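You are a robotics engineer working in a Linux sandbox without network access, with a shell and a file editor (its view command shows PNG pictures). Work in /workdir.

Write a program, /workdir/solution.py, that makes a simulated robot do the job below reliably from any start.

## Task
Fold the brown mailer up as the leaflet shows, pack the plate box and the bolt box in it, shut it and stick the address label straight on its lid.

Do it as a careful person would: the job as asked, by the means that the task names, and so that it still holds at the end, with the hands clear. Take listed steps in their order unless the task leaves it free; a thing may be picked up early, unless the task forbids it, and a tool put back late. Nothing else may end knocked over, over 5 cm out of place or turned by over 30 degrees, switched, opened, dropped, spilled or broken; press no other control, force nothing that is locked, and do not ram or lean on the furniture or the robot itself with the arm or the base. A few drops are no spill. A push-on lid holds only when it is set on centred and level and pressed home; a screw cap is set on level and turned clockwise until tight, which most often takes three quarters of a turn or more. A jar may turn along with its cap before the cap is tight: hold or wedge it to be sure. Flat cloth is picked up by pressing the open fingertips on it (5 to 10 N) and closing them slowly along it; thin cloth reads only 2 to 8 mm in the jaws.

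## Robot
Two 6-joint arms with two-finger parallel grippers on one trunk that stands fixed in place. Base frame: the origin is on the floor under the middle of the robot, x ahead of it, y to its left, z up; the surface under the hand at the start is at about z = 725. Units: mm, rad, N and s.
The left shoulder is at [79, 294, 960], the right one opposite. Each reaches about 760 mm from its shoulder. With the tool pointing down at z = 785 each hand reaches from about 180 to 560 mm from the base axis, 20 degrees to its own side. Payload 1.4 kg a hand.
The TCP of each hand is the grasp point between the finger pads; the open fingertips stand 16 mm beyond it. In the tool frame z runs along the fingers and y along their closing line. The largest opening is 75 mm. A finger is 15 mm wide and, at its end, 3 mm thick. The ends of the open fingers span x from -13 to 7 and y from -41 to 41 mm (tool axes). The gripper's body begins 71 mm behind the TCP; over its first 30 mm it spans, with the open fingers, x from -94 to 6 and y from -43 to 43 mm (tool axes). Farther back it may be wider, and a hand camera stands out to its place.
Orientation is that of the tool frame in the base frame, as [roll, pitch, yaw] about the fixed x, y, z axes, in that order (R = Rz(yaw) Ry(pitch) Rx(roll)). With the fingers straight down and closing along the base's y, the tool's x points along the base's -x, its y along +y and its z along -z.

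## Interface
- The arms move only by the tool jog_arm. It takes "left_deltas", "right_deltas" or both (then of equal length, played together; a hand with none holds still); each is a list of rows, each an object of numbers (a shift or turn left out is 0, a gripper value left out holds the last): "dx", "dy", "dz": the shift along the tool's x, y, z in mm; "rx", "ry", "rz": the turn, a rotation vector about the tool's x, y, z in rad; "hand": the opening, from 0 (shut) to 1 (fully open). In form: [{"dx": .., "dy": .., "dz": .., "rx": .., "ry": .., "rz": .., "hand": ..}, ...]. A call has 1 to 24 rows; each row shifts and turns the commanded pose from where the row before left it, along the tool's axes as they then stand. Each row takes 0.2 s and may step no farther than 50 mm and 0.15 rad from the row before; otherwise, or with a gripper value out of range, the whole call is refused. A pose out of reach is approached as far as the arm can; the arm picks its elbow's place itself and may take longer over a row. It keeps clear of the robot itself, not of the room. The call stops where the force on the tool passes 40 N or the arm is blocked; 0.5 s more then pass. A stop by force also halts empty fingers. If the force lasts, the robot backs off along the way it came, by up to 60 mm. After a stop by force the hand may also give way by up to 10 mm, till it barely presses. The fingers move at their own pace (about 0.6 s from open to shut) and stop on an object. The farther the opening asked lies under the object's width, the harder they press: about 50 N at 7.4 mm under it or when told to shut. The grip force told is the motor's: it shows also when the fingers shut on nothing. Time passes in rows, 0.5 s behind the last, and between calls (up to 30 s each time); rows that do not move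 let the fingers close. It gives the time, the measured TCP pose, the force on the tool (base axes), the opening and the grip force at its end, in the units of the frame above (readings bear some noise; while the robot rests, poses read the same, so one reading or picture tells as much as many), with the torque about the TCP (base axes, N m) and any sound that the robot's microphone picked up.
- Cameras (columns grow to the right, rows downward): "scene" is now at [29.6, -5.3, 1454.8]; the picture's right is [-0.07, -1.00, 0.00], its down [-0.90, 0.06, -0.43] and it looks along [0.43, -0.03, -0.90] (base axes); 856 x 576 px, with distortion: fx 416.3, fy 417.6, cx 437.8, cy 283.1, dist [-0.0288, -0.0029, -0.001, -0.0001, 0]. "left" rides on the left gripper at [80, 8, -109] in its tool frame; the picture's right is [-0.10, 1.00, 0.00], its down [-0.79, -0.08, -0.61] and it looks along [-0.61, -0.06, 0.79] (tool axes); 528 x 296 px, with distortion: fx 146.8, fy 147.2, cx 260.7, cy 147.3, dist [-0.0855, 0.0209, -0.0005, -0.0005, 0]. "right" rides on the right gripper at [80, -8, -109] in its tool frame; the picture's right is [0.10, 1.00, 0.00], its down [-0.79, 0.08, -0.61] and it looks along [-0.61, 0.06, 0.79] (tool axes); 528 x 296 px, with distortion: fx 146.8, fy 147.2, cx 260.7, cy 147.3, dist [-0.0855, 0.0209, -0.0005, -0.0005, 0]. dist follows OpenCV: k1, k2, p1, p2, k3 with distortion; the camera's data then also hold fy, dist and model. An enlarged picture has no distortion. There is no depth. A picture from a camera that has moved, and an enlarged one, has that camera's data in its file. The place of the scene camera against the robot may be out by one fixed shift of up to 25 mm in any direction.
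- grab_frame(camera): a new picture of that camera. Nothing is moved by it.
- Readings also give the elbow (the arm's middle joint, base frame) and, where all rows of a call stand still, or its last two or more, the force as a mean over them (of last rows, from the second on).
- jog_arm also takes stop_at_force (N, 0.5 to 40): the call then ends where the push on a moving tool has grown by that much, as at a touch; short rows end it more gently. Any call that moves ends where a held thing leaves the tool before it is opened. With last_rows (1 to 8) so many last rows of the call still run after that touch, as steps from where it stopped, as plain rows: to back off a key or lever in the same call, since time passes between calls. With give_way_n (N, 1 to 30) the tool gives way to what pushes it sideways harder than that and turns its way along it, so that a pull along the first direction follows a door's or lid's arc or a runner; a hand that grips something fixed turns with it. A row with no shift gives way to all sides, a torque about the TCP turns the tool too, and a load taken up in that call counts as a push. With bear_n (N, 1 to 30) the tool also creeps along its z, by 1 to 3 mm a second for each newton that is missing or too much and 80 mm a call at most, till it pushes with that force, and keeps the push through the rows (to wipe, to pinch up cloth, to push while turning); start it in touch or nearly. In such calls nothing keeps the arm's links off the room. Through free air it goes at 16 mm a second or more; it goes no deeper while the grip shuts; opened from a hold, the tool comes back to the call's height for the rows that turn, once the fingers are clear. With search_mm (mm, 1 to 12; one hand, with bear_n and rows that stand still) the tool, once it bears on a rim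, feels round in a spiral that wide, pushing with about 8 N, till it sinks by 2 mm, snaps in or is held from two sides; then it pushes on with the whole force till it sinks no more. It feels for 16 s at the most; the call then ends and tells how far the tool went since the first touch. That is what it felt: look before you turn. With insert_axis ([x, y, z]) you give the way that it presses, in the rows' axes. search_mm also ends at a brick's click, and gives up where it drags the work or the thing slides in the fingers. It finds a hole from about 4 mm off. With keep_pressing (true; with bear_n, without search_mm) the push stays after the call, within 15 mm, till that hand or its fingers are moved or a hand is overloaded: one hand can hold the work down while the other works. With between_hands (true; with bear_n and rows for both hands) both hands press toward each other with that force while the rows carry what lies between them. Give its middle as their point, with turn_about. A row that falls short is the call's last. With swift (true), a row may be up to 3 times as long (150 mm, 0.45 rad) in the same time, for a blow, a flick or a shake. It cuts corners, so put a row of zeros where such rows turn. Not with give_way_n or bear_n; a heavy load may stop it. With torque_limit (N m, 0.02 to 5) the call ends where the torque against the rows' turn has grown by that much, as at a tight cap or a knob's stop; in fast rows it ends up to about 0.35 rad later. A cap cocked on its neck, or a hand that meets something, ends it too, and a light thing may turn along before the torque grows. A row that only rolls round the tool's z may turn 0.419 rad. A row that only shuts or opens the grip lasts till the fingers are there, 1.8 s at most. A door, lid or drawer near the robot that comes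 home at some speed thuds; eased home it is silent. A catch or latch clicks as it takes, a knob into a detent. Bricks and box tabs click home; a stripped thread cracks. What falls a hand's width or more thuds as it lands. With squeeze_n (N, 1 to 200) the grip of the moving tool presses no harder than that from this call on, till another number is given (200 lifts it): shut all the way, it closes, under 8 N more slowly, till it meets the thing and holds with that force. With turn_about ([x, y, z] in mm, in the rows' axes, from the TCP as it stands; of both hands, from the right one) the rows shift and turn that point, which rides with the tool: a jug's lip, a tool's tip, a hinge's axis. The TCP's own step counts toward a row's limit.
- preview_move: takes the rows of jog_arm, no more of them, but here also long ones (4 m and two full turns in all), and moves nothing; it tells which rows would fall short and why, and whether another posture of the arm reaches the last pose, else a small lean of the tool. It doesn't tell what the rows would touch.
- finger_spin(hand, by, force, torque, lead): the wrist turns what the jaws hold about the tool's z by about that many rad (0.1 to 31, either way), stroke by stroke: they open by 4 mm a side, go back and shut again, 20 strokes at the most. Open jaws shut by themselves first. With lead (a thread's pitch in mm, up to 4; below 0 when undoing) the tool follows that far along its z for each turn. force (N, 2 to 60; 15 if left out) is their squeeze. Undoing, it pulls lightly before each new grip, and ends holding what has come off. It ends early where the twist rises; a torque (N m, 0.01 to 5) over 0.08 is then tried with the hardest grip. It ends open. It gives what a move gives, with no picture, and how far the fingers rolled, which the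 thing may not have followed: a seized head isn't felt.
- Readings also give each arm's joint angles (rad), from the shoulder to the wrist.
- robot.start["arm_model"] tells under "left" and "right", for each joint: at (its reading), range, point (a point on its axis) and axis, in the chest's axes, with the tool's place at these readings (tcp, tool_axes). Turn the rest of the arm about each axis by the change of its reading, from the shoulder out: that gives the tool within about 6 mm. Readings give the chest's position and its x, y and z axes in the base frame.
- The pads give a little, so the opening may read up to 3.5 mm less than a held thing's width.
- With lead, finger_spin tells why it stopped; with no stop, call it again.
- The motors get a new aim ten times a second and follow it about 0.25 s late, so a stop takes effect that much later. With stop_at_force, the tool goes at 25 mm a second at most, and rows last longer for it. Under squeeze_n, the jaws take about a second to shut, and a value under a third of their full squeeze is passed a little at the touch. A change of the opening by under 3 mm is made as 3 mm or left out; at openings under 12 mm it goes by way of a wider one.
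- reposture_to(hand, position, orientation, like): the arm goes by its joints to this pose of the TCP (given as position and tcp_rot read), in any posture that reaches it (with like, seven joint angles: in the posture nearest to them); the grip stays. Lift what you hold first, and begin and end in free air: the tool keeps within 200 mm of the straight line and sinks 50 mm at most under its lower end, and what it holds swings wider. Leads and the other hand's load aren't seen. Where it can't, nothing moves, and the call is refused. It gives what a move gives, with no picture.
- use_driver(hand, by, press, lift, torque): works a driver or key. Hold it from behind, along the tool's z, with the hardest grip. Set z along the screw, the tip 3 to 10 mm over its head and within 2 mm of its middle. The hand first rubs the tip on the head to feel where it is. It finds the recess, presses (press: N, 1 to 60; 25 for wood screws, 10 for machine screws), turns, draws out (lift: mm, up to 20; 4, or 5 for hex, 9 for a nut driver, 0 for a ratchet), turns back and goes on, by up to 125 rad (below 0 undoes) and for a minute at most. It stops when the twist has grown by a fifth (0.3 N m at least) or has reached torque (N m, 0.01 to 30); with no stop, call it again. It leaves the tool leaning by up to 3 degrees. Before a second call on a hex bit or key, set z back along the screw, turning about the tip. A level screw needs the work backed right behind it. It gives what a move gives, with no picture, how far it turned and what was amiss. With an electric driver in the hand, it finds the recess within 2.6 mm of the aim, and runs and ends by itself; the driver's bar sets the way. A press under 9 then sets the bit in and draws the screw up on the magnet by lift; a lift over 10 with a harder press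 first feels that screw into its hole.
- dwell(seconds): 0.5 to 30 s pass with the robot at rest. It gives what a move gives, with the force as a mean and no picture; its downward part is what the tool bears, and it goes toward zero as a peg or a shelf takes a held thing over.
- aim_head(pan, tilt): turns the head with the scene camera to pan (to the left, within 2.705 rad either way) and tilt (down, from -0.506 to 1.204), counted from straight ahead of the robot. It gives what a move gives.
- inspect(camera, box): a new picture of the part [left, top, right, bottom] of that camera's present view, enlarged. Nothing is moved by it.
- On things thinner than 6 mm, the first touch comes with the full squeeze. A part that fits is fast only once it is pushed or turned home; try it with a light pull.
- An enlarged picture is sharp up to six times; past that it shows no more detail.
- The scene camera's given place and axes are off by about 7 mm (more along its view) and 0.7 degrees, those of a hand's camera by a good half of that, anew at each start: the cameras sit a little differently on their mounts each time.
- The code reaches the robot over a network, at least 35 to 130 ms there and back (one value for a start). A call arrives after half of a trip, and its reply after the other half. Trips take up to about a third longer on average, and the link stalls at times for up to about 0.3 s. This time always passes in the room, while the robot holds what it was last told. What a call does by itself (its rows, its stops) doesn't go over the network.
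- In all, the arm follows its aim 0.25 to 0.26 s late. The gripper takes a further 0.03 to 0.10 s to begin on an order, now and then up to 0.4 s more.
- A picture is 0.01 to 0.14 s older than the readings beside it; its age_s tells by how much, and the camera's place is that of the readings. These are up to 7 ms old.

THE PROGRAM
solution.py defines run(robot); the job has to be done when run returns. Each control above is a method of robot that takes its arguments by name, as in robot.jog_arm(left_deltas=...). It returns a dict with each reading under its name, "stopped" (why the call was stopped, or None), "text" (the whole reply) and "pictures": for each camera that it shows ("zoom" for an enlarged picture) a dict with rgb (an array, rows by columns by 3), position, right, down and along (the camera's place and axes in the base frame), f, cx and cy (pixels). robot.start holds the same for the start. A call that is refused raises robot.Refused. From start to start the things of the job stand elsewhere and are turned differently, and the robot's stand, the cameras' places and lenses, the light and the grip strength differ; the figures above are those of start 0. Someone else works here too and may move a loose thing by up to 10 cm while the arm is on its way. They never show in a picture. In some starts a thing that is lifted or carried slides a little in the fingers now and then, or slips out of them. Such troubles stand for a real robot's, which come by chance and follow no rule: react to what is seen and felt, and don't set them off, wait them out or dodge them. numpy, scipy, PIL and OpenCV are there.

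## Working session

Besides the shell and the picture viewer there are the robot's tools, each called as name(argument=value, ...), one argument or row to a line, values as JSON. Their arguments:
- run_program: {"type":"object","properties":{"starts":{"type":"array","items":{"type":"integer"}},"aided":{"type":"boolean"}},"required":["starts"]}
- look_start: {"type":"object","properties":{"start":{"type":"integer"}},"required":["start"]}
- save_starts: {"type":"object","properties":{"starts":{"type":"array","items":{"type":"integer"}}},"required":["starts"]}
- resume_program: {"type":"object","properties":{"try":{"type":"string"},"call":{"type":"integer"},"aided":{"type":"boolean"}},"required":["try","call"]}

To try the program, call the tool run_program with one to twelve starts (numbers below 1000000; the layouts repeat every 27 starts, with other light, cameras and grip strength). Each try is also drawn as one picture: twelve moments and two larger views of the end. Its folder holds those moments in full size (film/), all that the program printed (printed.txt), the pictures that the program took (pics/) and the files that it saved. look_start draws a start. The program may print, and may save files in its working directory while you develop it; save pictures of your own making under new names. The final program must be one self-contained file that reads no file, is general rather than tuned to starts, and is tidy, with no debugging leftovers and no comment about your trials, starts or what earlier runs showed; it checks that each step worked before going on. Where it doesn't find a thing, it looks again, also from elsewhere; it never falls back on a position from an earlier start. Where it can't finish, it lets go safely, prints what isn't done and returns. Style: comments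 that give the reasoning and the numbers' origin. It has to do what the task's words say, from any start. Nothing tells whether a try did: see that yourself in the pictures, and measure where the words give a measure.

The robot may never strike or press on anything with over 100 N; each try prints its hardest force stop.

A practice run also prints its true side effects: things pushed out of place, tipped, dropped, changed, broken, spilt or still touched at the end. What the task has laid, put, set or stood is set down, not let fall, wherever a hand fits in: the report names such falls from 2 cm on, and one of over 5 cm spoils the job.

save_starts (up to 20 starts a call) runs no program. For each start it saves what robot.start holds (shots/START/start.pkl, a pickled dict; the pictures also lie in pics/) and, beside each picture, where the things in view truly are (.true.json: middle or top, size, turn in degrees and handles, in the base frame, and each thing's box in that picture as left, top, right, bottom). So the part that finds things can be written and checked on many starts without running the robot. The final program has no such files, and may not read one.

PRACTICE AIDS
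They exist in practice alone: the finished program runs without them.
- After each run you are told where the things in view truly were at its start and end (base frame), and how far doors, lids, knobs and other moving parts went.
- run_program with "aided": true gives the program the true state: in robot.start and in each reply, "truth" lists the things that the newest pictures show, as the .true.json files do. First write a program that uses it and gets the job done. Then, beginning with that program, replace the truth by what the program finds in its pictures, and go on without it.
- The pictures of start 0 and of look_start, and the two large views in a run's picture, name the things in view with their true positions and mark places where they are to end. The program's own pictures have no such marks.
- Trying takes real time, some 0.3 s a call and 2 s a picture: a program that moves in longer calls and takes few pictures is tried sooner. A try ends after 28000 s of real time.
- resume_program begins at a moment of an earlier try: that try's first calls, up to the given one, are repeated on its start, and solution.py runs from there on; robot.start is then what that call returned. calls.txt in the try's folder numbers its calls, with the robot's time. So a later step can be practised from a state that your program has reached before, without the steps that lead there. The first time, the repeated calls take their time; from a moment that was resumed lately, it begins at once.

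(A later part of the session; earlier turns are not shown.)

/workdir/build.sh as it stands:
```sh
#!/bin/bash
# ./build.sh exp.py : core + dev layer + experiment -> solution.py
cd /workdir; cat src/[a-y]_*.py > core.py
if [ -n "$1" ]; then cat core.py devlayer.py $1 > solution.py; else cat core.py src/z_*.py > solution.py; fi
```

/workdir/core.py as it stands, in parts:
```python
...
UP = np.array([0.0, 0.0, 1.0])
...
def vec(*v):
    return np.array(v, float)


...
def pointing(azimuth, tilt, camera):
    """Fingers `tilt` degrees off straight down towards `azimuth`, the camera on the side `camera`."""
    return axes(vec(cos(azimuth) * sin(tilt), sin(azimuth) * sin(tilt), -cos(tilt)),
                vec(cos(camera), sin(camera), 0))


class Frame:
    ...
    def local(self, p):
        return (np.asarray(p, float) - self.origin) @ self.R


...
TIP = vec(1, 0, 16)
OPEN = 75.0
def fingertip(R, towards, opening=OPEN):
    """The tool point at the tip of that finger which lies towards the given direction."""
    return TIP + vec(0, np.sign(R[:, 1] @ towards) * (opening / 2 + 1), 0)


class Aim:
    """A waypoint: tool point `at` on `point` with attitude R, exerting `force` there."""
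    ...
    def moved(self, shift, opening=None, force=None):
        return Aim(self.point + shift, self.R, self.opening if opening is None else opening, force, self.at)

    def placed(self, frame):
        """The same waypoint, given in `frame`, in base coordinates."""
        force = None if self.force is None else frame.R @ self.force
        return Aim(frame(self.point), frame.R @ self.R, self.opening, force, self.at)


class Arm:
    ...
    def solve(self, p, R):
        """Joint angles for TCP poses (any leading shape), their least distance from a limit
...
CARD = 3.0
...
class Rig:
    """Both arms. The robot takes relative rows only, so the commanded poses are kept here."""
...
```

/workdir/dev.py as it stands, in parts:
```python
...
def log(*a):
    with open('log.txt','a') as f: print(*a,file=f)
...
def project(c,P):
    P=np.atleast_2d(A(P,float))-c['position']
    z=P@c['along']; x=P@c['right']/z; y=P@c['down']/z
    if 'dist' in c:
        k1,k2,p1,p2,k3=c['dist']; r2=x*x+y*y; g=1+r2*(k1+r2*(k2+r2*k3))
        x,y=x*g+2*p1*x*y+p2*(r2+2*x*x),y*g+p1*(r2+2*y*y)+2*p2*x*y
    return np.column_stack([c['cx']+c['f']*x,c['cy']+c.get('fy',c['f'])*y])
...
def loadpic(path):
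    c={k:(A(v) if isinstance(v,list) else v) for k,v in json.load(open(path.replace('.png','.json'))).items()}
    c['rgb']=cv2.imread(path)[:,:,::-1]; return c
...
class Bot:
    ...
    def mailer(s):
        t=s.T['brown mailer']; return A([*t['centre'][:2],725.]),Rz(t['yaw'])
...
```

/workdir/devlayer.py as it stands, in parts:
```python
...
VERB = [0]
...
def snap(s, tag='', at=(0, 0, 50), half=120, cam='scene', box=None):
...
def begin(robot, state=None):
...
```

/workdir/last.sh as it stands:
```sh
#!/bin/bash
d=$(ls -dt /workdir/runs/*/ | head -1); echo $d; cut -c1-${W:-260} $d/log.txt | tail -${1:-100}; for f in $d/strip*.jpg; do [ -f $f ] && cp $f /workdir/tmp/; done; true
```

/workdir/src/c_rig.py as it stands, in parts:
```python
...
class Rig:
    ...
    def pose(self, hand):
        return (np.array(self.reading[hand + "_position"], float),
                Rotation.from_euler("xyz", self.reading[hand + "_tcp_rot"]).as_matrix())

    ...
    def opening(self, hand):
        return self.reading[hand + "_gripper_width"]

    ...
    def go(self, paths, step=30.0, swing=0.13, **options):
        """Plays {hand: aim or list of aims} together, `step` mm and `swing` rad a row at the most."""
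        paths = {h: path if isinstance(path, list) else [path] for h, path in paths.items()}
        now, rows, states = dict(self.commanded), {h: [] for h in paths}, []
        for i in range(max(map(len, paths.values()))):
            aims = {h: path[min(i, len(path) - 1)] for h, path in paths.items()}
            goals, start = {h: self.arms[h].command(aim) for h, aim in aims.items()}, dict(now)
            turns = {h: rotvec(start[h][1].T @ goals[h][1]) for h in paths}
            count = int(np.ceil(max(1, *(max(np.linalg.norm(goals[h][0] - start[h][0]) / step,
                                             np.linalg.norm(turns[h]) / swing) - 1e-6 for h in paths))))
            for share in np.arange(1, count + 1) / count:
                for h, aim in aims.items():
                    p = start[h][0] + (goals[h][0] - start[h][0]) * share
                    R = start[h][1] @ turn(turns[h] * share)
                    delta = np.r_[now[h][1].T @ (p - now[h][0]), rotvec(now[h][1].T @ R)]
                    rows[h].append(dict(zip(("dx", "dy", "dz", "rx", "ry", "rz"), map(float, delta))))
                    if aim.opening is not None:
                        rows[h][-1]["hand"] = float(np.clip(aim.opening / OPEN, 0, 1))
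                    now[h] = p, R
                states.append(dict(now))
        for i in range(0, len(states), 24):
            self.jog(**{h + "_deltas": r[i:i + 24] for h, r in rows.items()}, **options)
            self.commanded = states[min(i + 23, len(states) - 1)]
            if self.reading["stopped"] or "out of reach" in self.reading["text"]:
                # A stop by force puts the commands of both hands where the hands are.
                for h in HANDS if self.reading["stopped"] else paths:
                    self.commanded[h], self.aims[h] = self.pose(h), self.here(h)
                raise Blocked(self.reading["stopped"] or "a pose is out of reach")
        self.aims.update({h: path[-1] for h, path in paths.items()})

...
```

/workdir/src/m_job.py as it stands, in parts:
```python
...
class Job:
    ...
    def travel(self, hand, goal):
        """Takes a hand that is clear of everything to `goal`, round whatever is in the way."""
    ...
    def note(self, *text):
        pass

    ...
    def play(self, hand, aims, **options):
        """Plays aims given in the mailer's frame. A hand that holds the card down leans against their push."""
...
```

run_program(
  starts=[10],
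  aided=true,
)

```text
start 10: the program ran to its end; ended at 172 s after 81 calls; force stops 0; side effects: none; picture: runs/042_start10/film.png
truly, at the start (base frame, mm): brown mailer middle [394.0, 21.0, 726.0], turned -90.0 degrees; plate box middle [336.0, 366.0, 735.0], turned -179.0 degrees; brown mailer inside top [398.0, 21.0, 728.0], turned -90.0 degrees; bolt box middle [536.0, 351.0, 734.0], turned 176.0 degrees; address label middle [570.0, -256.0, 800.0], turned -124.0 degrees; brown mailer left inner wall middle [394.0, 230.0, 726.0], turned to 0.0 degrees (shut 90.0, open 0.0); brown mailer left wall top middle [394.0, 196.0, 726.0], turned to 0.0 degrees (shut 90.0, open 0.0); brown mailer left outer wall middle [394.0, 161.0, 726.0], turned to 0.0 degrees (shut 90.0, open 0.0); brown mailer right front ear middle [302.0, -111.0, 726.0], turned to -0.0 degrees (shut 90.0, open 0.0); brown mailer front wall middle [301.0, 21.0, 726.0], turned to 0.0 degrees (shut 90.0, open 0.0); brown mailer left front ear middle [302.0, 153.0, 726.0], turned to -0.0 degrees (shut 90.0, open 0.0); brown mailer left back ear middle [486.0, 153.0, 726.0], turned to 0.0 degrees (shut 90.0, open 0.0); brown mailer right outer wall middle [394.0, -119.0, 726.0], turned to 0.0 degrees (shut 90.0, open 0.0); brown mailer right wall top middle [393.0, -154.0, 726.0], turned to 0.0 degrees (shut 90.0, open 0.0); brown mailer right inner wall middle [393.0, -188.0, 726.0], turned to 0.0 degrees (shut 90.0, open 0.0); brown mailer right back ear middle [485.0, -112.0, 726.0], turned to 0.0 degrees (shut 90.0, open 0.0)
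truly, at the end (base frame, mm): brown mailer middle [391.0, 30.0, 727.0], turned -100.0 degrees; plate box middle [336.0, 366.0, 735.0], turned -179.0 degrees; brown mailer inside top [395.0, 30.0, 728.0], turned -100.0 degrees; bolt box middle [536.0, 351.0, 734.0], turned 176.0 degrees; address label middle [570.0, -256.0, 800.0], turned -124.0 degrees; brown mailer right inner wall middle [356.0, -176.0, 727.0], turned to 0.1 degrees (shut 90.0, open 0.0); brown mailer right wall top middle [362.0, -142.0, 727.0], turned to -0.1 degrees (shut 90.0, open 0.0); brown mailer right outer wall middle [368.0, -108.0, 727.0], turned to 0.0 degrees (shut 90.0, open 0.0); brown mailer right back ear middle [460.0, -115.0, 727.0], turned to 0.0 degrees (shut 90.0, open 0.0); brown mailer right front ear middle [279.0, -85.0, 727.0], turned to 0.0 degrees (shut 90.0, open 0.0); brown mailer left back ear middle [504.0, 146.0, 727.0], turned to 0.1 degrees (shut 90.0, open 0.0); brown mailer left inner wall middle [426.0, 237.0, 727.0], turned to 0.0 degrees (shut 90.0, open 0.0); brown mailer left wall top middle [420.0, 203.0, 727.0], turned to 0.0 degrees (shut 90.0, open 0.0); brown mailer left outer wall middle [414.0, 168.0, 727.0], turned to 0.1 degrees (shut 90.0, open 0.0); brown mailer left lid wing middle [594.0, 118.0, 727.0], turned to 0.1 degrees (shut 90.0, open 0.0); brown mailer right lid wing middle [554.0, -119.0, 727.0], turned to 0.0 degrees (shut 90.0, open 0.0)
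truly, parts that move: brown mailer left inner wall turns from 90 (shut) to 0 (open) degrees: 0 at the start, 0 to 0 on the way, 0 at the end; brown mailer left wall top turns from 90 (shut) to 0 (open) degrees: 0 at the start, 0 to 0 on the way, 0 at the end; brown mailer left outer wall turns from 90 (shut) to 0 (open) degrees: 0 at the start, 0 to 0.1 on the way, 0.1 at the end; brown mailer right front ear turns from 90 (shut) to 0 (open) degrees: -0 at the start, -0 to -0 on the way, 0 at the end; brown mailer front wall turns from 90 (shut) to 0 (open) degrees: 0 at the start, 0 to 0 on the way, 0 at the end; brown mailer left front ear turns from 90 (shut) to 0 (open) degrees: -0 at the start, -0 to -0 on the way, 0 at the end; brown mailer left back ear turns from 90 (shut) to 0 (open) degrees: 0 at the start, 0 to 0.1 on the way, 0.1 at the end; brown mailer right outer wall turns from 90 (shut) to 0 (open) degrees: 0 at the start, 0 to 0 on the way, 0 at the end
```

```bash
cd /workdir && ./last.sh | grep -vE "travel|slide|let_go"
```

```text
/workdir/runs/042_start10/
MARK slid call 9 (+0)
   holder right free 21 at [35. 17.  3.] z [-5. -3. -8.] x [-7. -4.  6.]
28s hold:507 r e[ 6. -2. -3.] F[ 0.  0. 29.] w75
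33s lift_edge:554 l e[ 2. -1.  7.] F[-0. -0.  7.] w0
37s lift_edge:556 l e[ -8. -12.   2.] F[ -1. -16.   3.] w0 r e[ 6. -7. -7.] F[ 0.  8. 28.] w75
   edge read [-8. -2.  2.]
SNAP 0 37s push: | [426.0, 27.0, 726.0] yaw -91 tilt 0
40s lift_edge:562 l e[25. 78. 31.] F[-1. -1. -0.] w0 r e[ 7. -7. -7.] F[-0.  8. 28.] w75
SNAP 1 40s strut: | [426.0, 27.0, 726.0] yaw -91 tilt 0
41s lift_edge:562 l e[20. 70. 20.] F[-0. -0. -0.] w0 r e[ 7. -7. -7.] F[ 1.  6. 28.] w75
SNAP 2 41s strut: | [426.0, 27.0, 726.0] yaw -91 tilt 0
43s lift_edge:562 l e[14. 50.  5.] F[-2.  0. -1.] w0 r e[ 6. -7. -7.] F[ 1.  4. 28.] w75
SNAP 3 43s strut: | [426.0, 27.0, 726.0] yaw -91 tilt 0
45s lift_edge:564 l e[-1. -1. -1.] F[2. 0. 0.] w0 r e[ 6. -1. -3.] F[ 0.  1. 29.] w75
SNAP 4 45s left: | [426.0, 27.0, 726.0] yaw -91 tilt 0
49s fold_front:576 l e[10. 38. 29.] F[ 0. -0. -1.] w0 r e[ 6. -3. -3.] F[-1.  6. 27.] w75
SNAP 5 49s up: | [426.0, 27.0, 726.0] yaw -91 tilt 0
51s fold_front:578 l e[-2. -1.  1.] F[-1.  1. -0.] w0 r e[ 6. -0. -2.] F[ 2. -2. 28.] w75
   holder right free 6 at [118.  48.   3.] z [  0.   0. -10.] x [ -0. -10.   0.]
62s hold:507 r e[ 2.  0. -3.] F[-2.  1. 25.] w75
64s fold_front:582 l e[11. 38. 16.] F[-0. -1.  1.] w0 r e[ 1. -4. -4.] F[ 0.  4. 24.] w75
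SNAP 6 64s 110: | [426.0, 27.0, 727.0] yaw -91 tilt 0
66s fold_front:584 l e[ 2.  8. -7.] F[-1. -1. -0.] w0 r e[ 1. -2. -3.] F[-1.  0. 25.] w75
SNAP 7 66s over: | [426.0, 27.0, 727.0] yaw -91 tilt 0
SNAP 8 75s over: | [426.0, 27.0, 727.0] yaw -91 tilt 0
79s fold_front:588 l e[-1. -1. -3.] F[-1. -0. -2.] w0 r e[ 2.  0. -3.] F[-0. -1. 25.] w75
SNAP 9 79s front: | [426.0, 27.0, 727.0] yaw -91 tilt 0
MARK front call 40 (+0)
MARK slid2 call 47 (+0)
   holder right free 19 at [49. 31.  3.] z [  0.   0. -10.] x [5. 9. 0.]
108s hold:507 r e[ 5. -7. -5.] F[ 0.  1. 27.] w75
114s lift_edge:554 l e[ -3. -22.   5.] F[-0.  2.  6.] w0
117s lift_edge:556 l e[  2. -13.   5.] F[ -9. -16.   5.] w0 r e[ 0. -6. -3.] F[ 4.  1. 28.] w75
   edge read [ 12. -13.   5.]
SNAP 10 117s push: | [381.0, 32.0, 726.0] yaw -94 tilt 0
120s lift_edge:562 l e[52.  2. 11.] F[1. 2. 0.] w0 r e[-0. -6. -3.] F[ 3. -1. 27.] w75
SNAP 11 120s strut: | [388.0, 32.0, 726.0] yaw -99 tilt 0
123s lift_edge:562 l e[50. -3.  4.] F[1. 2. 0.] w0 r e[-0. -6. -3.] F[ 3.  0. 27.] w75
SNAP 12 123s strut: | [388.0, 32.0, 726.0] yaw -99 tilt 0
125s lift_edge:562 l e[48. -1.  3.] F[0. 3. 1.] w0 r e[ 0. -6. -3.] F[ 1.  1. 27.] w75
SNAP 13 125s strut: | [388.0, 32.0, 726.0] yaw -99 tilt 0
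127s lift_edge:564 l e[ 1. -1. -2.] F[ 0. -1. -0.] w0 r e[ 5. -7. -4.] F[ 1.  0. 26.] w75
SNAP 14 127s left: | [388.0, 32.0, 726.0] yaw -99 tilt 0
   holder right free 18 at [211.  -5.   3.] z [ -2.  -1. -10.] x [-8. -5.  2.]
142s hold:507 r e[ 5.  1. -2.] F[-3.  1. 24.] w75
148s fold_back:608 l e[-4.  4.  4.] F[-0.  2.  0.] w0 r e[ 6.  0. -3.] F[-2.  0. 24.] w75
SNAP 15 148s scoop: | [391.0, 30.0, 727.0] yaw -99 tilt 0
151s fold_back:610 l e[  5. -13.   5.] F[-0.  2. -1.] w0 r e[ 5.  1. -3.] F[-1. -0. 25.] w75
SNAP 16 151s up: | [391.0, 30.0, 727.0] yaw -99 tilt 0
154s fold_back:612 l e[  1. -21.  -6.] F[ 0.  2. -0.] w0 r e[ 6.  1. -3.] F[-0. -1. 26.] w75
SNAP 17 154s 100: | [391.0, 30.0, 727.0] yaw -99 tilt 0
157s fold_back:614 l e[ -5. -10.  -9.] F[ 0. -0.  0.] w0 r e[ 6.  1. -3.] F[ 1. -1. 25.] w75
SNAP 18 157s over: | [391.0, 30.0, 727.0] yaw -99 tilt 0
SNAP 19 166s over: | [391.0, 30.0, 727.0] yaw -99 tilt 0
170s fold_back:618 l e[ 1. -2.  2.] F[-0. -1.  1.] w0 r e[ 5.  0. -3.] F[-0.  0. 24.] w75
SNAP 20 170s back: | [391.0, 30.0, 727.0] yaw -99 tilt 0
MARK back call 81 (+0)
```

View /workdir/runs/042_start10/strip0.jpg

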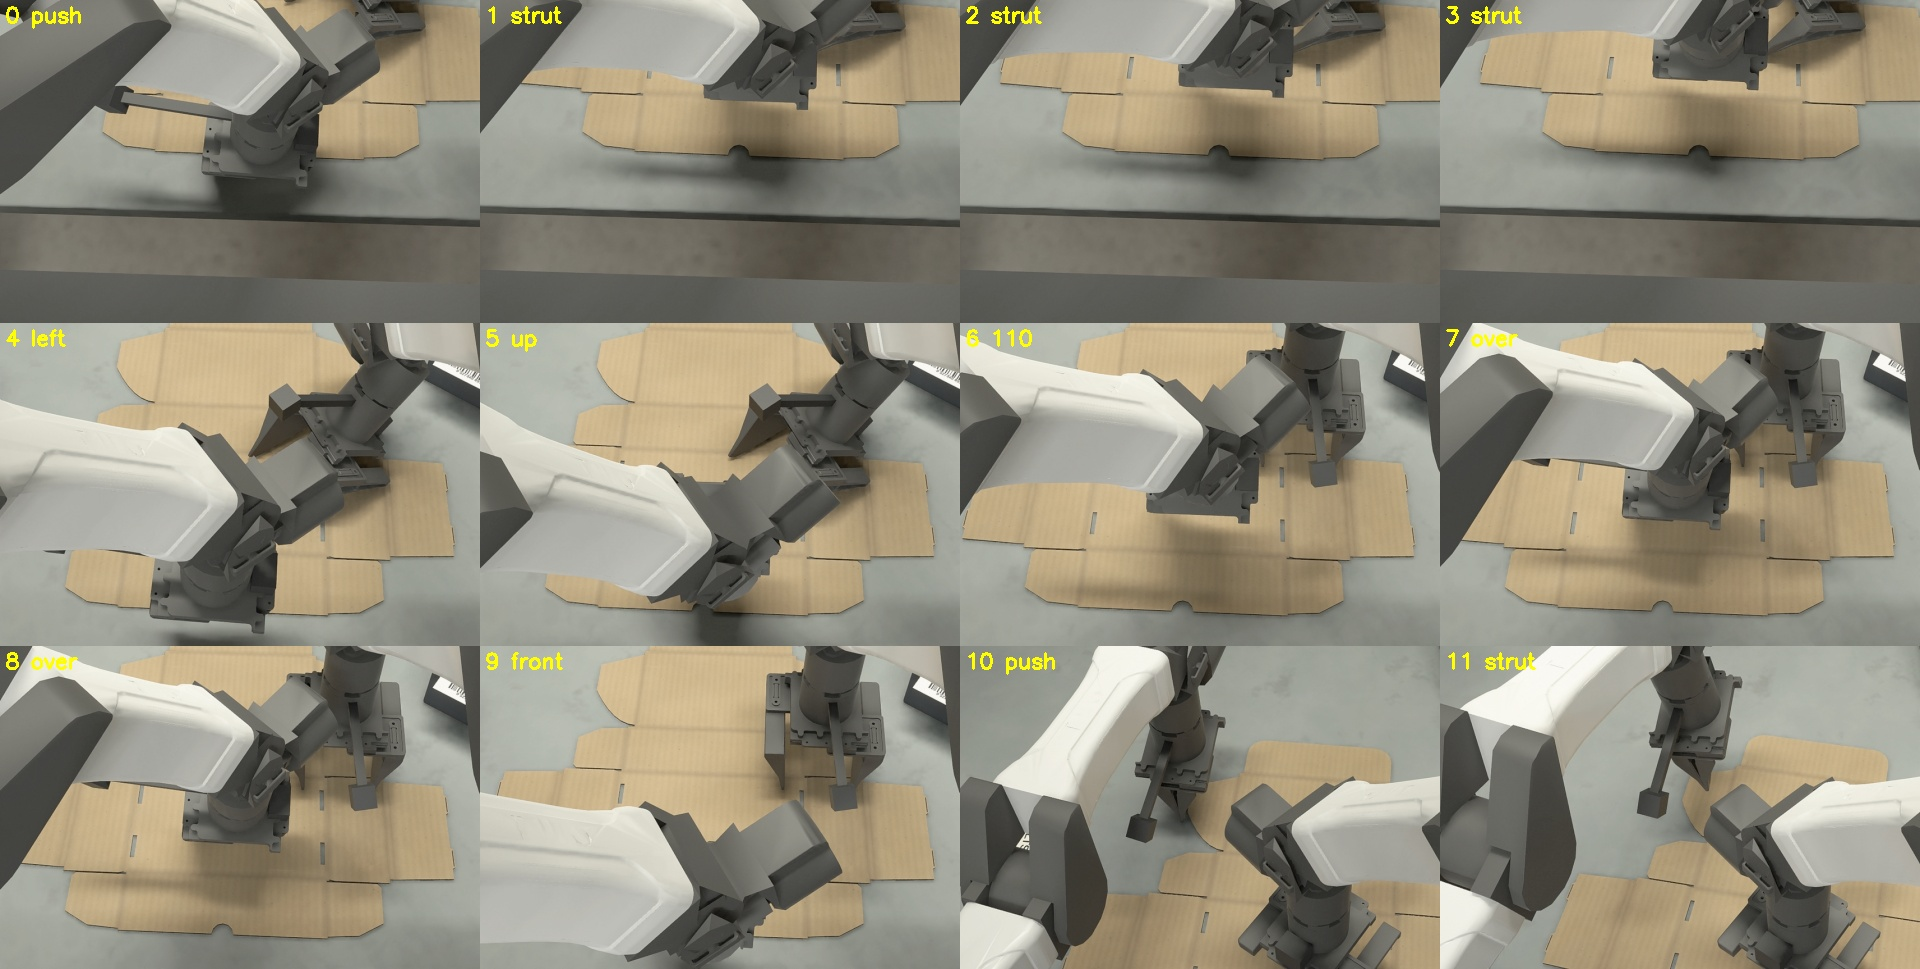

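View /workdir/tmp/maps.jpg

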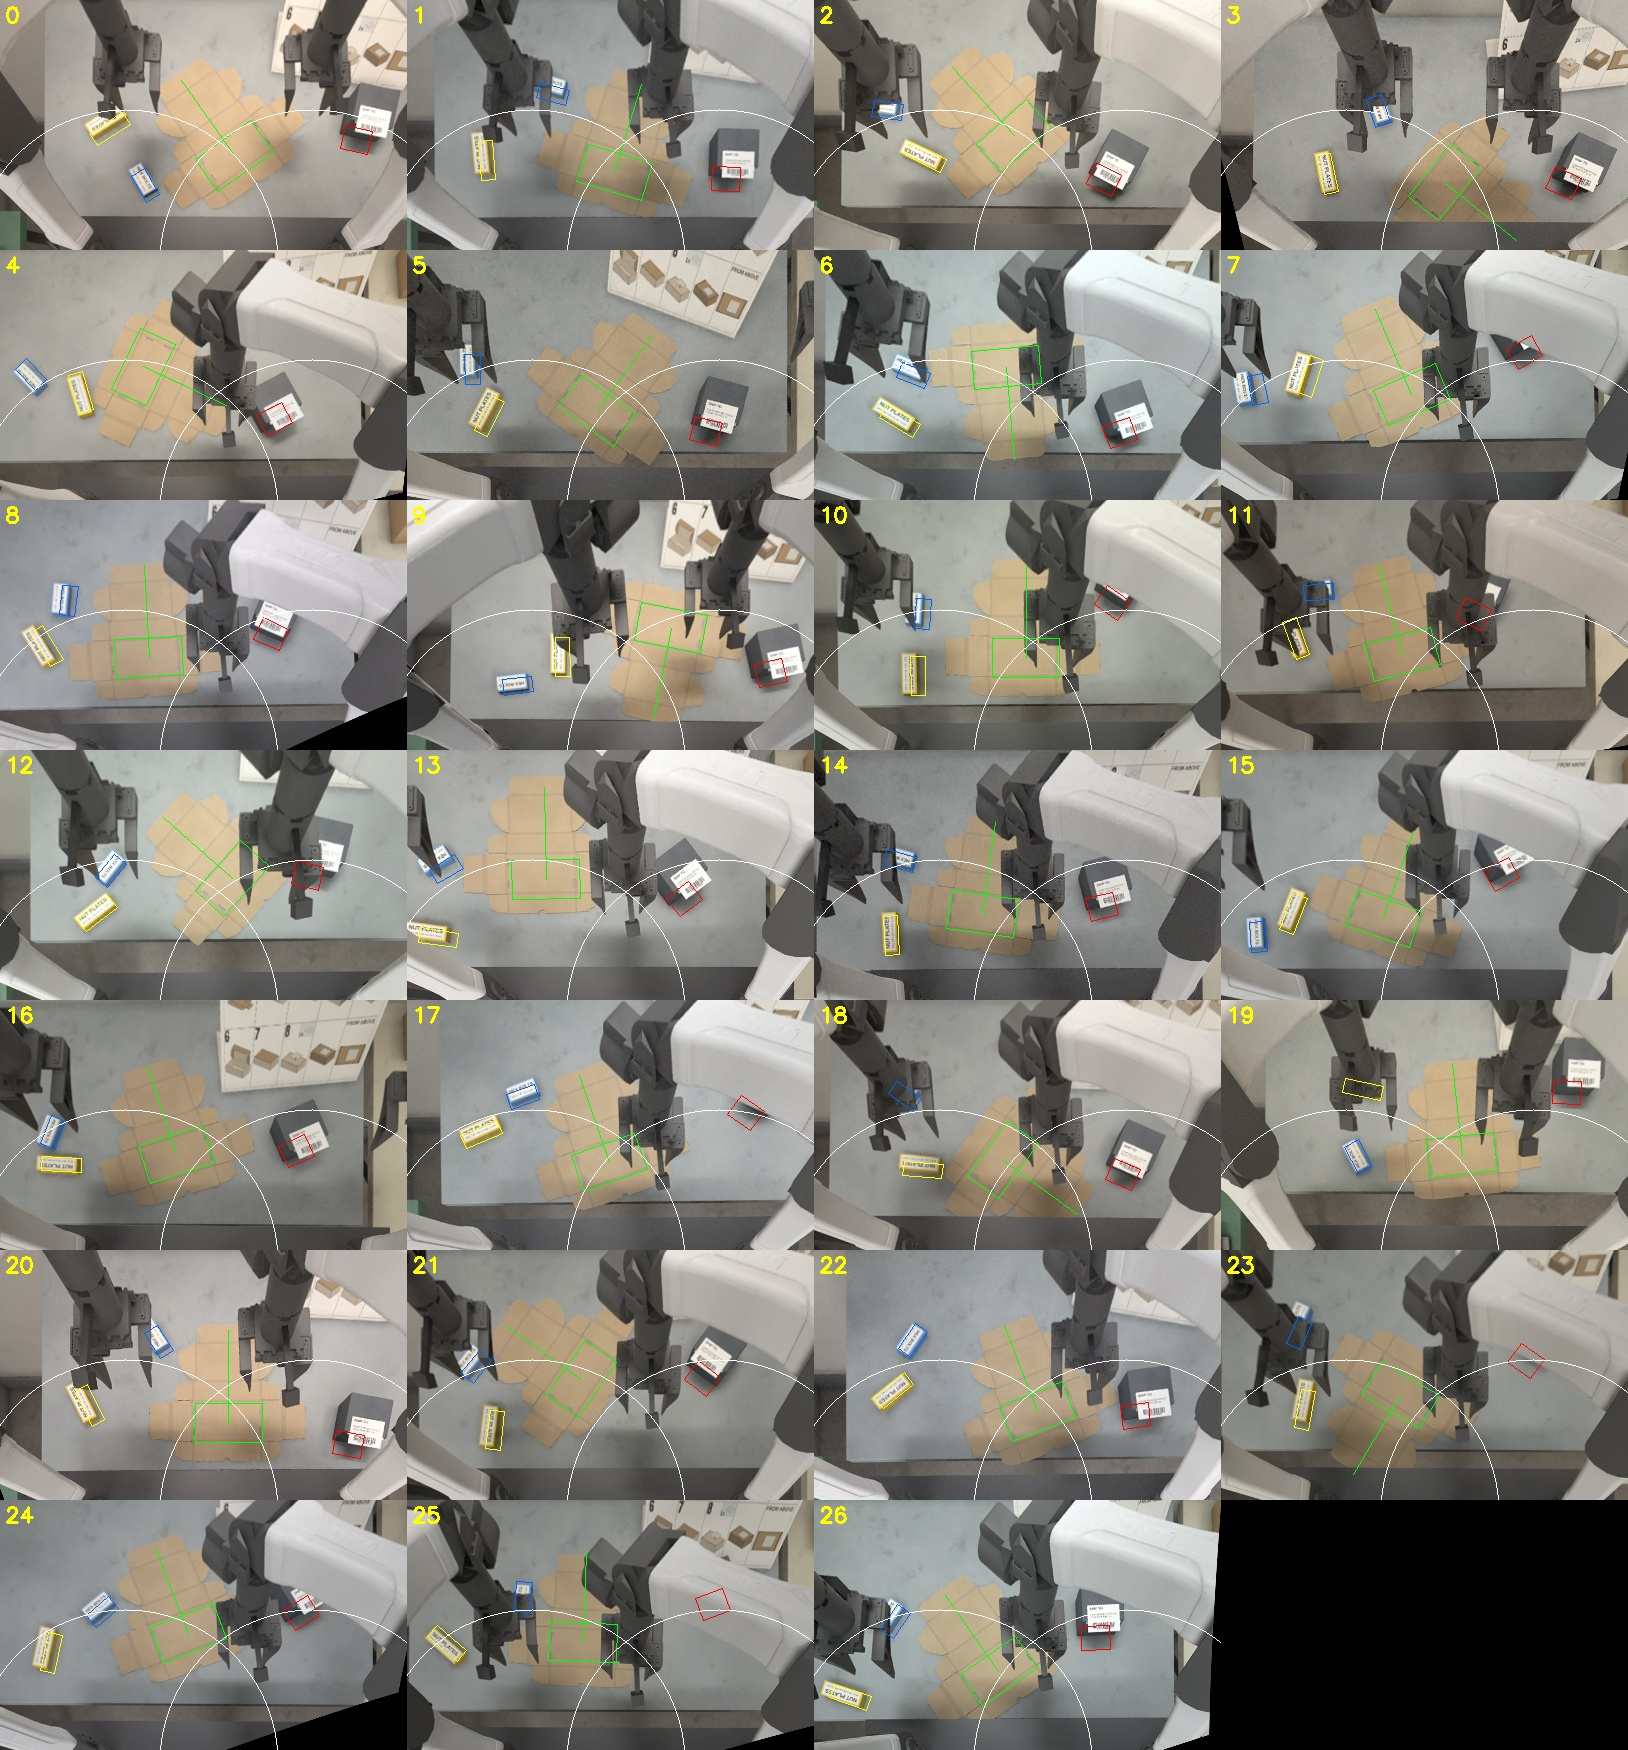

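```bash
cd /workdir && cat maps.py dev.py | head -120
```

```text
from dev import *
import glob
# top views of all layouts: scene picture warped to the table plane
tiles=[]
for n in range(27):
    c=loadpic(f'shots/{n}/pics/000_scene.png')
    s=3.2
    X,Y=np.meshgrid(np.arange(900,100,-s),np.arange(700,-600,-s),indexing='ij')
    uv=project(c,np.c_[X.ravel(),Y.ravel(),np.full(X.size,727)]).astype('f4').reshape(*X.shape,2)
    im=cv2.remap(np.ascontiguousarray(c['rgb'][:,:,::-1]),uv,None,cv2.INTER_LINEAR)
    im=(255*(im/255.)**0.7).astype('uint8')
    px=lambda p:(int((700-p[1])/s),int((900-p[0])/s))
    T={t['name']:t for f in glob.glob(f'shots/{n}/pics/*.true.json') for t in json.load(open(f))['things']}
    for k,col in(('plate box',(0,255,255)),('bolt box',(255,100,0)),('address label',(0,0,255)),('brown mailer',(0,255,0))):
        if k in T:
            t=T[k]; R=Rz(t['yaw']); P=[A(t['centre'])+R@[a*t['size'][0]/2,b*t['size'][1]/2,0] for a,b in((1,1),(1,-1),(-1,-1),(-1,1))]
            cv2.polylines(im,[A([px(p) for p in P])],True,col,1)
            if k=='brown mailer': cv2.line(im,px(t['centre']),px(A(t['centre'])+R@[0,295,0]),col,1)
    for y in(300,-300): cv2.circle(im,px([60,y]),int(490/s),(255,255,255),1)
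    cv2.putText(im,str(n),(5,22),0,0.7,(0,255,255),2); tiles.append(im)
tiles.append(im*0)
cv2.imwrite('tmp/maps.jpg',np.vstack([np.hstack(tiles[i:i+4]) for i in range(0,28,4)]))
import numpy as np, cv2, json, os, pickle
from scipy.spatial.transform import Rotation as Ro
np.set_printoptions(precision=1,suppress=True,linewidth=200)
A=np.array
def log(*a):
    with open('log.txt','a') as f: print(*a,file=f)
def unit(v): v=A(v,float); return v/np.linalg.norm(v)
def rot(v): return Ro.from_rotvec(v).as_matrix()
def rv(R): return Ro.from_matrix(R).as_rotvec()
def Rz(d): return rot([0,0,np.radians(d)])
def Rx(d): return rot([np.radians(d),0,0])
def Ry(d): return rot([0,np.radians(d),0])
DOWN=np.diag([-1.,1,-1])
def frame(z,x):
    z=unit(z); x=A(x,float); x=unit(x-z*(x@z)); return np.column_stack([x,np.cross(z,x),z])
def pose(r,h): return A(r[h+'_position']), Ro.from_euler('xyz',r[h+'_tcp_rot']).as_matrix()
J=[0,1,3,4,5,6]
class Kin:
    def __init__(s,m,chest=(0,0,960)):
        s.at=A(m['at'])[J]; s.rng=A(m['range'])[J]; s.pt=A(m['point'])[J]+chest
        s.ax=A([unit(m['axis'][j]) for j in J]); s.p0=A(m['tcp'])+chest
        u,_,v=np.linalg.svd(A(m['tool_axes']).T); s.R0=u@v
    def chain(s,q):
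        R=np.eye(3); t=np.zeros(3); pts=[];axs=[]
        for i in range(6):
            pts.append(R@s.pt[i]+t); axs.append(R@s.ax[i])
            Q=cv2.Rodrigues(s.ax[i]*(q[i]-s.at[i]))[0]
            t=R@(s.pt[i]-Q@s.pt[i])+t; R=R@Q
        return R@s.p0+t,R@s.R0,A(pts),A(axs)
    def fk(s,q): return s.chain(q)[:2]
    def ik(s,p,R,q=None,n=40):
        q=s.at.copy() if q is None else A(q,float)
        for _ in range(n):
            a,B,pts,axs=s.chain(q)
            e=np.r_[(p-a)/200,cv2.Rodrigues(R@B.T)[0].ravel()]
            if e@e<1e-8: break
            Jm=np.vstack([np.cross(axs,a-pts).T/200,axs.T])
            d=np.linalg.solve(Jm.T@Jm+1e-3*np.eye(6),Jm.T@e)
            q=q+d*min(1,0.4/np.abs(d).max())
        m=np.minimum(q-s.rng[:,0],s.rng[:,1]-q)
        return q,(m.min() if e@e<1e-4 else -9),int(m.argmin())+1
def project(c,P):
    P=np.atleast_2d(A(P,float))-c['position']
    z=P@c['along']; x=P@c['right']/z; y=P@c['down']/z
    if 'dist' in c:
        k1,k2,p1,p2,k3=c['dist']; r2=x*x+y*y; g=1+r2*(k1+r2*(k2+r2*k3))
        x,y=x*g+2*p1*x*y+p2*(r2+2*x*x),y*g+p1*(r2+2*y*y)+2*p2*x*y
    return np.column_stack([c['cx']+c['f']*x,c['cy']+c.get('fy',c['f'])*y])
def rays(c,uv):
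    uv=np.atleast_2d(A(uv,float))
    K=A([[c['f'],0,c['cx']],[0,c.get('fy',c['f']),c['cy']],[0,0,1]])
    xy=cv2.undistortPointsIter(uv.reshape(-1,1,2),K,A(c.get('dist',np.zeros(5)),float),None,None,(3,30,1e-6)).reshape(-1,2)
    return xy[:,:1]*c['right']+xy[:,1:]*c['down']+c['along']
def onplane(c,uv,z):
    d=rays(c,uv); return c['position']+d*((z-c['position'][2])/d[:,2:])
def loadpic(path):
    c={k:(A(v) if isinstance(v,list) else v) for k,v in json.load(open(path.replace('.png','.json'))).items()}
    c['rgb']=cv2.imread(path)[:,:,::-1]; return c
SH={'brown mailer ':'','left ':'L','right ':'R','outer wall':'out','inner wall':'in','wall top':'top','front ear':'fe','back ear':'be','lid wing':'wing','front wall':'FRONT','back wall':'BACK'}
def short(n):
    for a,b in SH.items(): n=n.replace(a,b)
    return n
class Bot:
    def __init__(s,robot):
        s.robot=robot; s.r=robot.start; s.n=0
        m=robot.start.get('arm_model') or pickle.load(open('/workdir/shots/0/start.pkl','rb'))['arm_model']
        s.kin={h:Kin(m[h]) for h in('left','right')}
        s.cmd={h:pose(s.r,h) for h in s.kin}; s.T={}; s.note(s.r); s.verbose=True; s.strip=[]; s.strict=True
    def note(s,r):
        for t in r.get('truth') or []: s.T[t['name']]=t
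    def pose(s,h): return pose(s.r,h)
    def q(s,h): return A(s.r[h+'_joint angles'])[J]
    def F(s,h): return A(s.r.get(h+'_mean force',s.r[h+'_ft_force']))
    def move(s,left=None,right=None,step=30,turn=0.13,tag='',**kw):
        """waypoints: (p,R) or (p,R,hand)"""
        W={h:(w if isinstance(w,list) else [w]) for h,w in(('left',left),('right',right)) if w is not None}
        n=max(len(w) for w in W.values())
        cur=dict(s.cmd); rows={h:[] for h in W}; ends=[]
        for i in range(n):
            tg={h:w[min(i,len(w)-1)] for h,w in W.items()}
            k=max(1,*[int(np.ceil(max(np.linalg.norm(t[0]-cur[h][0])/step,np.linalg.norm(rv(cur[h][1].T@t[1]))/turn)-1e-6)) for h,t in tg.items()])
            a=dict(cur)
            for j in range(1,k+1):
                for h,t in tg.items():
                    p=a[h][0]+(A(t[0])-a[h][0])*j/k; R=a[h][1]@rot(rv(a[h][1].T@t[1])*j/k)
                    row=dict(zip(('dx','dy','dz','rx','ry','rz'),map(float,np.r_[cur[h][1].T@(p-cur[h][0]),rv(cur[h][1].T@R)])))
                    if len(t)>2: row['hand']=float(t[2])
                    rows[h].append(row); cur[h]=(p,R)
                ends.append(dict(cur))
        for i in range(0,len(ends),24):
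            s.r=r=s.robot.jog_arm(**{h+'_deltas':w[i:i+24] for h,w in rows.items()},**kw)
            s.cmd=ends[min(i+23,len(ends)-1)]
            with open('data.txt','a') as f: print(json.dumps(dict(tag=tag,kw=list(kw),stop=bool(r['stopped']),t=r['time_s'],**{h:dict(p=list(s.cmd[h][0]),R=s.cmd[h][1].tolist(),q=list(s.q(h)),F=list(s.F(h)),T=r[h+'_wrist_torque'],rp=r[h+'_position'],rr=r[h+'_tcp_rot']) for h in W})),file=f)
            extra=[l for l in r['text'].split('\n') if not l.startswith(('left_','right_','chest','time','head','left joints','right joints'))]
            bad=r['stopped'] or 'out of reach' in r['text'] or 'bear_n' in kw or 'give_way_n' in kw
            if s.verbose or extra:
                log(f"{r['time_s']:.0f}s {tag}",*[f"{h[0]} {s.pose(h)[0]} e{s.pose(h)[0]-s.cmd[h][0]} F{s.F(h)} w{r[h+'_gripper_width']:.0f}" for h in (W if s.verbose!=2 else s.kin)],*[e[:(16 if 'as was asked' in e else 150)] for e in extra])
            if 'out of reach' in r['text'] and s.strict: raise RuntimeError('out of reach')
```

```bash
cd /workdir && cat > t1.py <<'E'
import pickle,glob,json,numpy as np
exec(open('core.py').read())
import dev
st=pickle.load(open('shots/10/start.pkl','rb'))
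class Rb: start=st
rig=Rig(Rb)
# max lean away from the robot (tool pointing to robot), closing axis along x
for cam in (90,-90):
    print('camera',cam)
    for x in (260,290,320,350,380):
        row=[]
        for y in (-100,-50,0,50,100,150,200,250,300):
            ok=[b for b in range(-20,80,2) if rig.arms['left'].solve(Aim((x,y,735),pointing(180,b,cam)).tcp,pointing(180,b,cam))[1]>0.05]
            row.append(f"{min(ok):3d}..{max(ok):3d}" if ok else '   none ')
        print(x,*row)
# table edge
out=[]
for n in range(27):
    c=dev.loadpic(f'shots/{n}/pics/000_scene.png')
    T={t['name']:t for f in glob.glob(f'shots/{n}/pics/*.true.json') for t in json.load(open(f))['things']}
    X,Y=np.meshgrid(np.arange(170,320,1.),np.arange(-250,350,5.),indexing='ij')
    uv=dev.project(c,np.c_[X.ravel(),Y.ravel(),np.full(X.size,725)]).astype('f4').reshape(*X.shape,2)
    im=cv2.remap(np.ascontiguousarray(c['rgb']),uv,None,cv2.INTER_LINEAR).astype(float).sum(2)
    g=np.median(np.log(im[4:]+5)-np.log(im[:-4]+5),1)
    out.append((n,172+int(g.argmax()),T['brown mailer']['centre'][2]))
print(out)
E
python3 t1.py
```

```text
camera 90
260 -20.. 18 -20.. 32 -20.. 40 -20.. 46 -20.. 50 -20.. 54 -20.. 56 -20.. 58 -20.. 58
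290 -20.. 10 -20.. 26 -20.. 34 -20.. 40 -20.. 44 -20.. 48 -20.. 50 -20.. 52 -20.. 54
320 -20..  4 -20.. 18 -20.. 30 -20.. 36 -20.. 40 -20.. 42 -20.. 46 -20.. 46 -20.. 48
350 -20.. -4 -20.. 12 -20.. 24 -20.. 30 -20.. 34 -20.. 38 -20.. 40 -20.. 42 -20.. 42
380 -20..-10 -20..  4 -20.. 16 -20.. 24 -20.. 30 -20.. 32 -20.. 36 -20.. 36 -20.. 38
camera -90
260    none     none     none   44.. 52  30.. 56   8.. 58 -20.. 58 -18.. 60 -20.. 58
290    none     none     none   40.. 48  24.. 50   0.. 52 -20.. 54 -20.. 54 -20.. 54
320    none     none     none   36.. 42  18.. 44 -12.. 46 -20.. 48 -20.. 48 -20.. 48
350    none     none     none   30.. 38  12.. 40 -20.. 42 -20.. 42 -20.. 44 -20.. 42
380    none     none     none   26.. 32   4.. 34 -20.. 36 -20.. 38 -20.. 38 -20.. 38
[(0, 209, 726.0), (1, 208, 726.0), (2, 241, 726.0), (3, 192, 726.0), (4, 232, 726.0), (5, 258, 726.0), (6, 255, 726.0), (7, 296, 726.0), (8, 245, 726.0), (9, 199, 726.0), (10, 249, 726.0), (11, 299, 726.0), (12, 297, 726.0), (13, 208, 726.0), (14, 203, 726.0), (15, 201, 726.0), (16, 185, 726.0), (17, 257, 726.0), (18, 208, 726.0), (19, 289, 726.0), (20, 200, 726.0), (21, 204, 726.0), (22, 237, 726.0), (23, 262, 726.0), (24, 250, 726.0), (25, 230, 726.0), (26, 205, 726.0)]
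```

```bash
cd /workdir && python3 - <<'E'
import re
s=open('src/c_rig.py').read()
s=s.replace('''            if self.reading["stopped"] or "out of reach" in self.reading["text"]:''','''            if self.reading["stopped"] or "out of reach" in self.reading["text"]:
                self.note(self.reading["stopped"])''') if False else s
open('src/c_rig.py','w').write(s)
E
cat > exp.py <<'E'
def tr(job, tag, hand='left', cam=True):
    r = job.rig.reading
    if cam: job.snap(tag, cam=hand, box=[170, 90, 360, 218])
    else: job.snap(tag)
    log('    w', r[hand + '_gripper_width'], 'grip', r[hand + '_gripper_force'], 'T', r[hand + '_wrist_torque'], 'tilt', round(float(np.degrees(np.arcsin((job.mailer.R.T @ job.rig.pose(hand)[1][:, 2])[1]))), 1))
def run(robot):
    job = begin(robot, '/workdir/runs/042_start10/slid.pkl'); rig = job.rig; VERB[0] = 1; h = 'left'
    R = lambda t: pointing(90, t, 180)
    inner = lambda w: fingertip(R(0), vec(0, 1, 0), w)
    p = vec(-40, -53, CARD)
    a = Aim(p, R(2.3), OPEN, at=inner(75))
    job.travel(h, a.moved(25 * UP).placed(job.mailer))
    job.play(h, [a.moved(8 * UP)]); tr(job, 'hover')
    mid = Aim(a.tcp + a.R @ TIP, a.R, OPEN)
    job.play(h, [mid, mid.moved(0, force=-24 * UP)], step=8); tr(job, 'pressed')
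    job.play(h, [mid.moved(0, 0, force=-24 * UP)] * 6, squeeze_n=9); tr(job, 'squeezed')
    w = rig.opening(h)
    b = Aim(rig.aims[h].tcp + rig.aims[h].R @ inner(w), rig.aims[h].R, 0, at=inner(w))
    q = job.mailer.local(b.point)
    job.play(h, [Aim(q, R(2.3), 0, -28 * UP, inner(w))] * 3, squeeze_n=16); tr(job, 'loaded')
    for t in (-3, -8, -15, -25, -35):
        job.play(h, [Aim(q, R(t), 0, -28 * UP, inner(w))], swing=0.06); tr(job, f'roll {t}')
    job.play(h, [Aim(q, R(t), OPEN, None, inner(w)), Aim(q + 60 * UP, R(t), OPEN, None, inner(w))], squeeze_n=200); tr(job, 'end', cam=False)
E
./build.sh exp.py && python3 dry.py 10 WARN
```

```text
WARN run:741 left margin 0.07 cmd 0.48 gap 349
WARN run:742 left margin -0.07 cmd -0.07 gap 312
dry ok 11 calls 15 s; cpu 0.1
```

```bash
cd /workdir && sed -i 's/(-3, -8, -15, -25, -35)/(-3, -8, -15, -22, -28)/; s/Aim(q + 60 \* UP, R(t)/Aim(q + 60 * UP, R(-10)/' exp.py && ./build.sh exp.py && python3 dry.py 10 WARN
```

```text
dry ok 11 calls 15 s; cpu 0.1
```

resume_program(
  try="042_start10",
  call=9,
  aided=true,
)

```text
start 10: the program ran to its end; ended at 41 s after 22 calls; force stops 0; side effects: none; picture: runs/043_start10/film.png
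truly, at the start (base frame, mm): brown mailer middle [394.0, 21.0, 726.0], turned -90.0 degrees; plate box middle [336.0, 366.0, 735.0], turned -179.0 degrees; brown mailer inside top [398.0, 21.0, 728.0], turned -90.0 degrees; bolt box middle [536.0, 351.0, 734.0], turned 176.0 degrees; address label middle [570.0, -256.0, 800.0], turned -124.0 degrees; brown mailer left inner wall middle [394.0, 230.0, 726.0], turned to 0.0 degrees (shut 90.0, open 0.0); brown mailer left wall top middle [394.0, 196.0, 726.0], turned to 0.0 degrees (shut 90.0, open 0.0); brown mailer left outer wall middle [394.0, 161.0, 726.0], turned to 0.0 degrees (shut 90.0, open 0.0); brown mailer right front ear middle [302.0, -111.0, 726.0], turned to -0.0 degrees (shut 90.0, open 0.0); brown mailer front wall middle [301.0, 21.0, 726.0], turned to 0.0 degrees (shut 90.0, open 0.0); brown mailer left front ear middle [302.0, 153.0, 726.0], turned to -0.0 degrees (shut 90.0, open 0.0); brown mailer left back ear middle [486.0, 153.0, 726.0], turned to 0.0 degrees (shut 90.0, open 0.0); brown mailer right outer wall middle [394.0, -119.0, 726.0], turned to 0.0 degrees (shut 90.0, open 0.0); brown mailer right wall top middle [393.0, -154.0, 726.0], turned to 0.0 degrees (shut 90.0, open 0.0); brown mailer right inner wall middle [393.0, -188.0, 726.0], turned to 0.0 degrees (shut 90.0, open 0.0); brown mailer right back ear middle [485.0, -112.0, 726.0], turned to 0.0 degrees (shut 90.0, open 0.0)
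truly, at the end (base frame, mm): brown mailer middle [427.0, 28.0, 727.0], turned -91.0 degrees; plate box middle [336.0, 366.0, 735.0], turned -179.0 degrees; brown mailer inside top [431.0, 28.0, 728.0], turned -91.0 degrees; bolt box middle [536.0, 351.0, 734.0], turned 176.0 degrees; address label middle [570.0, -256.0, 800.0], turned -124.0 degrees; brown mailer front wall middle [334.0, 29.0, 727.0], turned to 0.0 degrees (shut 90.0, open 0.0); brown mailer left front ear middle [337.0, 161.0, 727.0], turned to 0.0 degrees (shut 90.0, open 0.0); brown mailer left outer wall middle [429.0, 168.0, 727.0], turned to 0.0 degrees (shut 90.0, open 0.0); brown mailer left wall top middle [429.0, 203.0, 727.0], turned to -0.0 degrees (shut 90.0, open 0.0); brown mailer left inner wall middle [430.0, 237.0, 727.0], turned to -0.0 degrees (shut 90.0, open 0.0); brown mailer right front ear middle [333.0, -103.0, 727.0], turned to 0.0 degrees (shut 90.0, open 0.0); brown mailer back wall middle [520.0, 26.0, 727.0], turned to -0.0 degrees (shut 90.0, open 0.0); brown mailer left back ear middle [520.0, 159.0, 727.0], turned to 0.0 degrees (shut 90.0, open 0.0); brown mailer right outer wall middle [425.0, -112.0, 727.0], turned to 0.1 degrees (shut 90.0, open 0.0); brown mailer right wall top middle [424.0, -147.0, 727.0], turned to 0.0 degrees (shut 90.0, open 0.0); brown mailer right back ear middle [517.0, -106.0, 727.0], turned to 0.0 degrees (shut 90.0, open 0.0)
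truly, parts that move: brown mailer left inner wall turns from 90 (shut) to 0 (open) degrees: 0 at the start, 0 to 0 on the way, -0 at the end; brown mailer left wall top turns from 90 (shut) to 0 (open) degrees: 0 at the start, 0 to 0 on the way, -0 at the end; brown mailer left outer wall turns from 90 (shut) to 0 (open) degrees: 0 at the start, 0 to 0 on the way, 0 at the end; brown mailer right front ear turns from 90 (shut) to 0 (open) degrees: -0 at the start, -0 to -0 on the way, 0 at the end; brown mailer front wall turns from 90 (shut) to 0 (open) degrees: 0 at the start, -0.1 to 0 on the way, 0 at the end; brown mailer left front ear turns from 90 (shut) to 0 (open) degrees: -0 at the start, -0 to -0 on the way, 0 at the end; brown mailer left back ear turns from 90 (shut) to 0 (open) degrees: 0 at the start, 0 to 0 on the way, 0 at the end; brown mailer right outer wall turns from 90 (shut) to 0 (open) degrees: 0 at the start, 0 to 0.1 on the way, 0.1 at the end
```

```bash
cd /workdir && ./last.sh | grep -vE "travel|slide|let_go"
```

```text
/workdir/runs/043_start10/
22s run:732 l e[2. 0. 2.] F[-1.  1.  0.] w75
SNAP 0 22s hover: | [426.0, 26.0, 727.0] yaw -91 tilt 0
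    w 75.0 grip 0.2 T [-0.02, 0.04, 0.01] tilt 2.4
25s run:734 l e[ 4. -3. -1.] F[ 1.  3. 23.] w75
SNAP 1 25s pressed: | [426.0, 26.0, 727.0] yaw -91 tilt 0
    w 74.7 grip 0.1 T [-0.04, 0.85, 0.03] tilt 1.4
32s run:735 l e[ 3. -9. -2.] F[ 1. -0. 22.] w50
SNAP 2 32s squeezed: | [426.0, 26.0, 727.0] yaw -91 tilt 0
    w 50.5 grip 5.5 T [-0.1, 0.27, 0.01] tilt 0.0
33s run:739 l e[  2. -12.  -5.] F[ 0.  1. 26.] w43
SNAP 3 33s loaded: | [426.0, 26.0, 727.0] yaw -91 tilt 0
    w 42.8 grip 6.3 T [-0.08, -0.01, 0.01] tilt -0.6
34s run:741 l e[ 1. -6. -5.] F[ 2.  2. 23.] w31
SNAP 4 34s roll -3: | [426.0, 26.0, 727.0] yaw -91 tilt 0
    w 30.9 grip 0.4 T [-0.01, -0.4, -0.02] tilt -3.5
35s run:741 l e[ 4.  5. -7.] F[ 0.  3. 22.] w10
SNAP 5 35s roll -8: | [426.0, 26.0, 727.0] yaw -91 tilt 0
    w 9.9 grip 0.0 T [0.03, -0.02, 0.16] tilt -6.3
36s run:741 l e[  4.   9. -11.] F[ 0.  2. 23.] w0
SNAP 6 36s roll -15: | [424.0, 26.0, 727.0] yaw -90 tilt 0
    w 0.0 grip 8.9 T [0.02, 0.01, 0.05] tilt -12.6
37s run:741 l e[  3.  10. -15.] F[-0.  1. 21.] w0
SNAP 7 37s roll -22: | [424.0, 26.0, 727.0] yaw -90 tilt 0
    w 0.0 grip 9.1 T [0.02, 0.03, 0.02] tilt -19.1
38s run:741 l e[  2.  10. -18.] F[-0.  2. 21.] w0
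SNAP 8 38s roll -28: | [424.0, 26.0, 727.0] yaw -90 tilt 0
    w 0.0 grip 9.0 T [-0.03, 0.11, 0.04] tilt -25.1
40s run:742 l e[ 0. -1. -2.] F[ 1.  1. -1.] w75
SNAP 9 40s end: | [427.0, 28.0, 727.0] yaw -91 tilt 0
    w 74.8 grip 0.0 T [0.01, 0.01, 0.03] tilt -10.5
```

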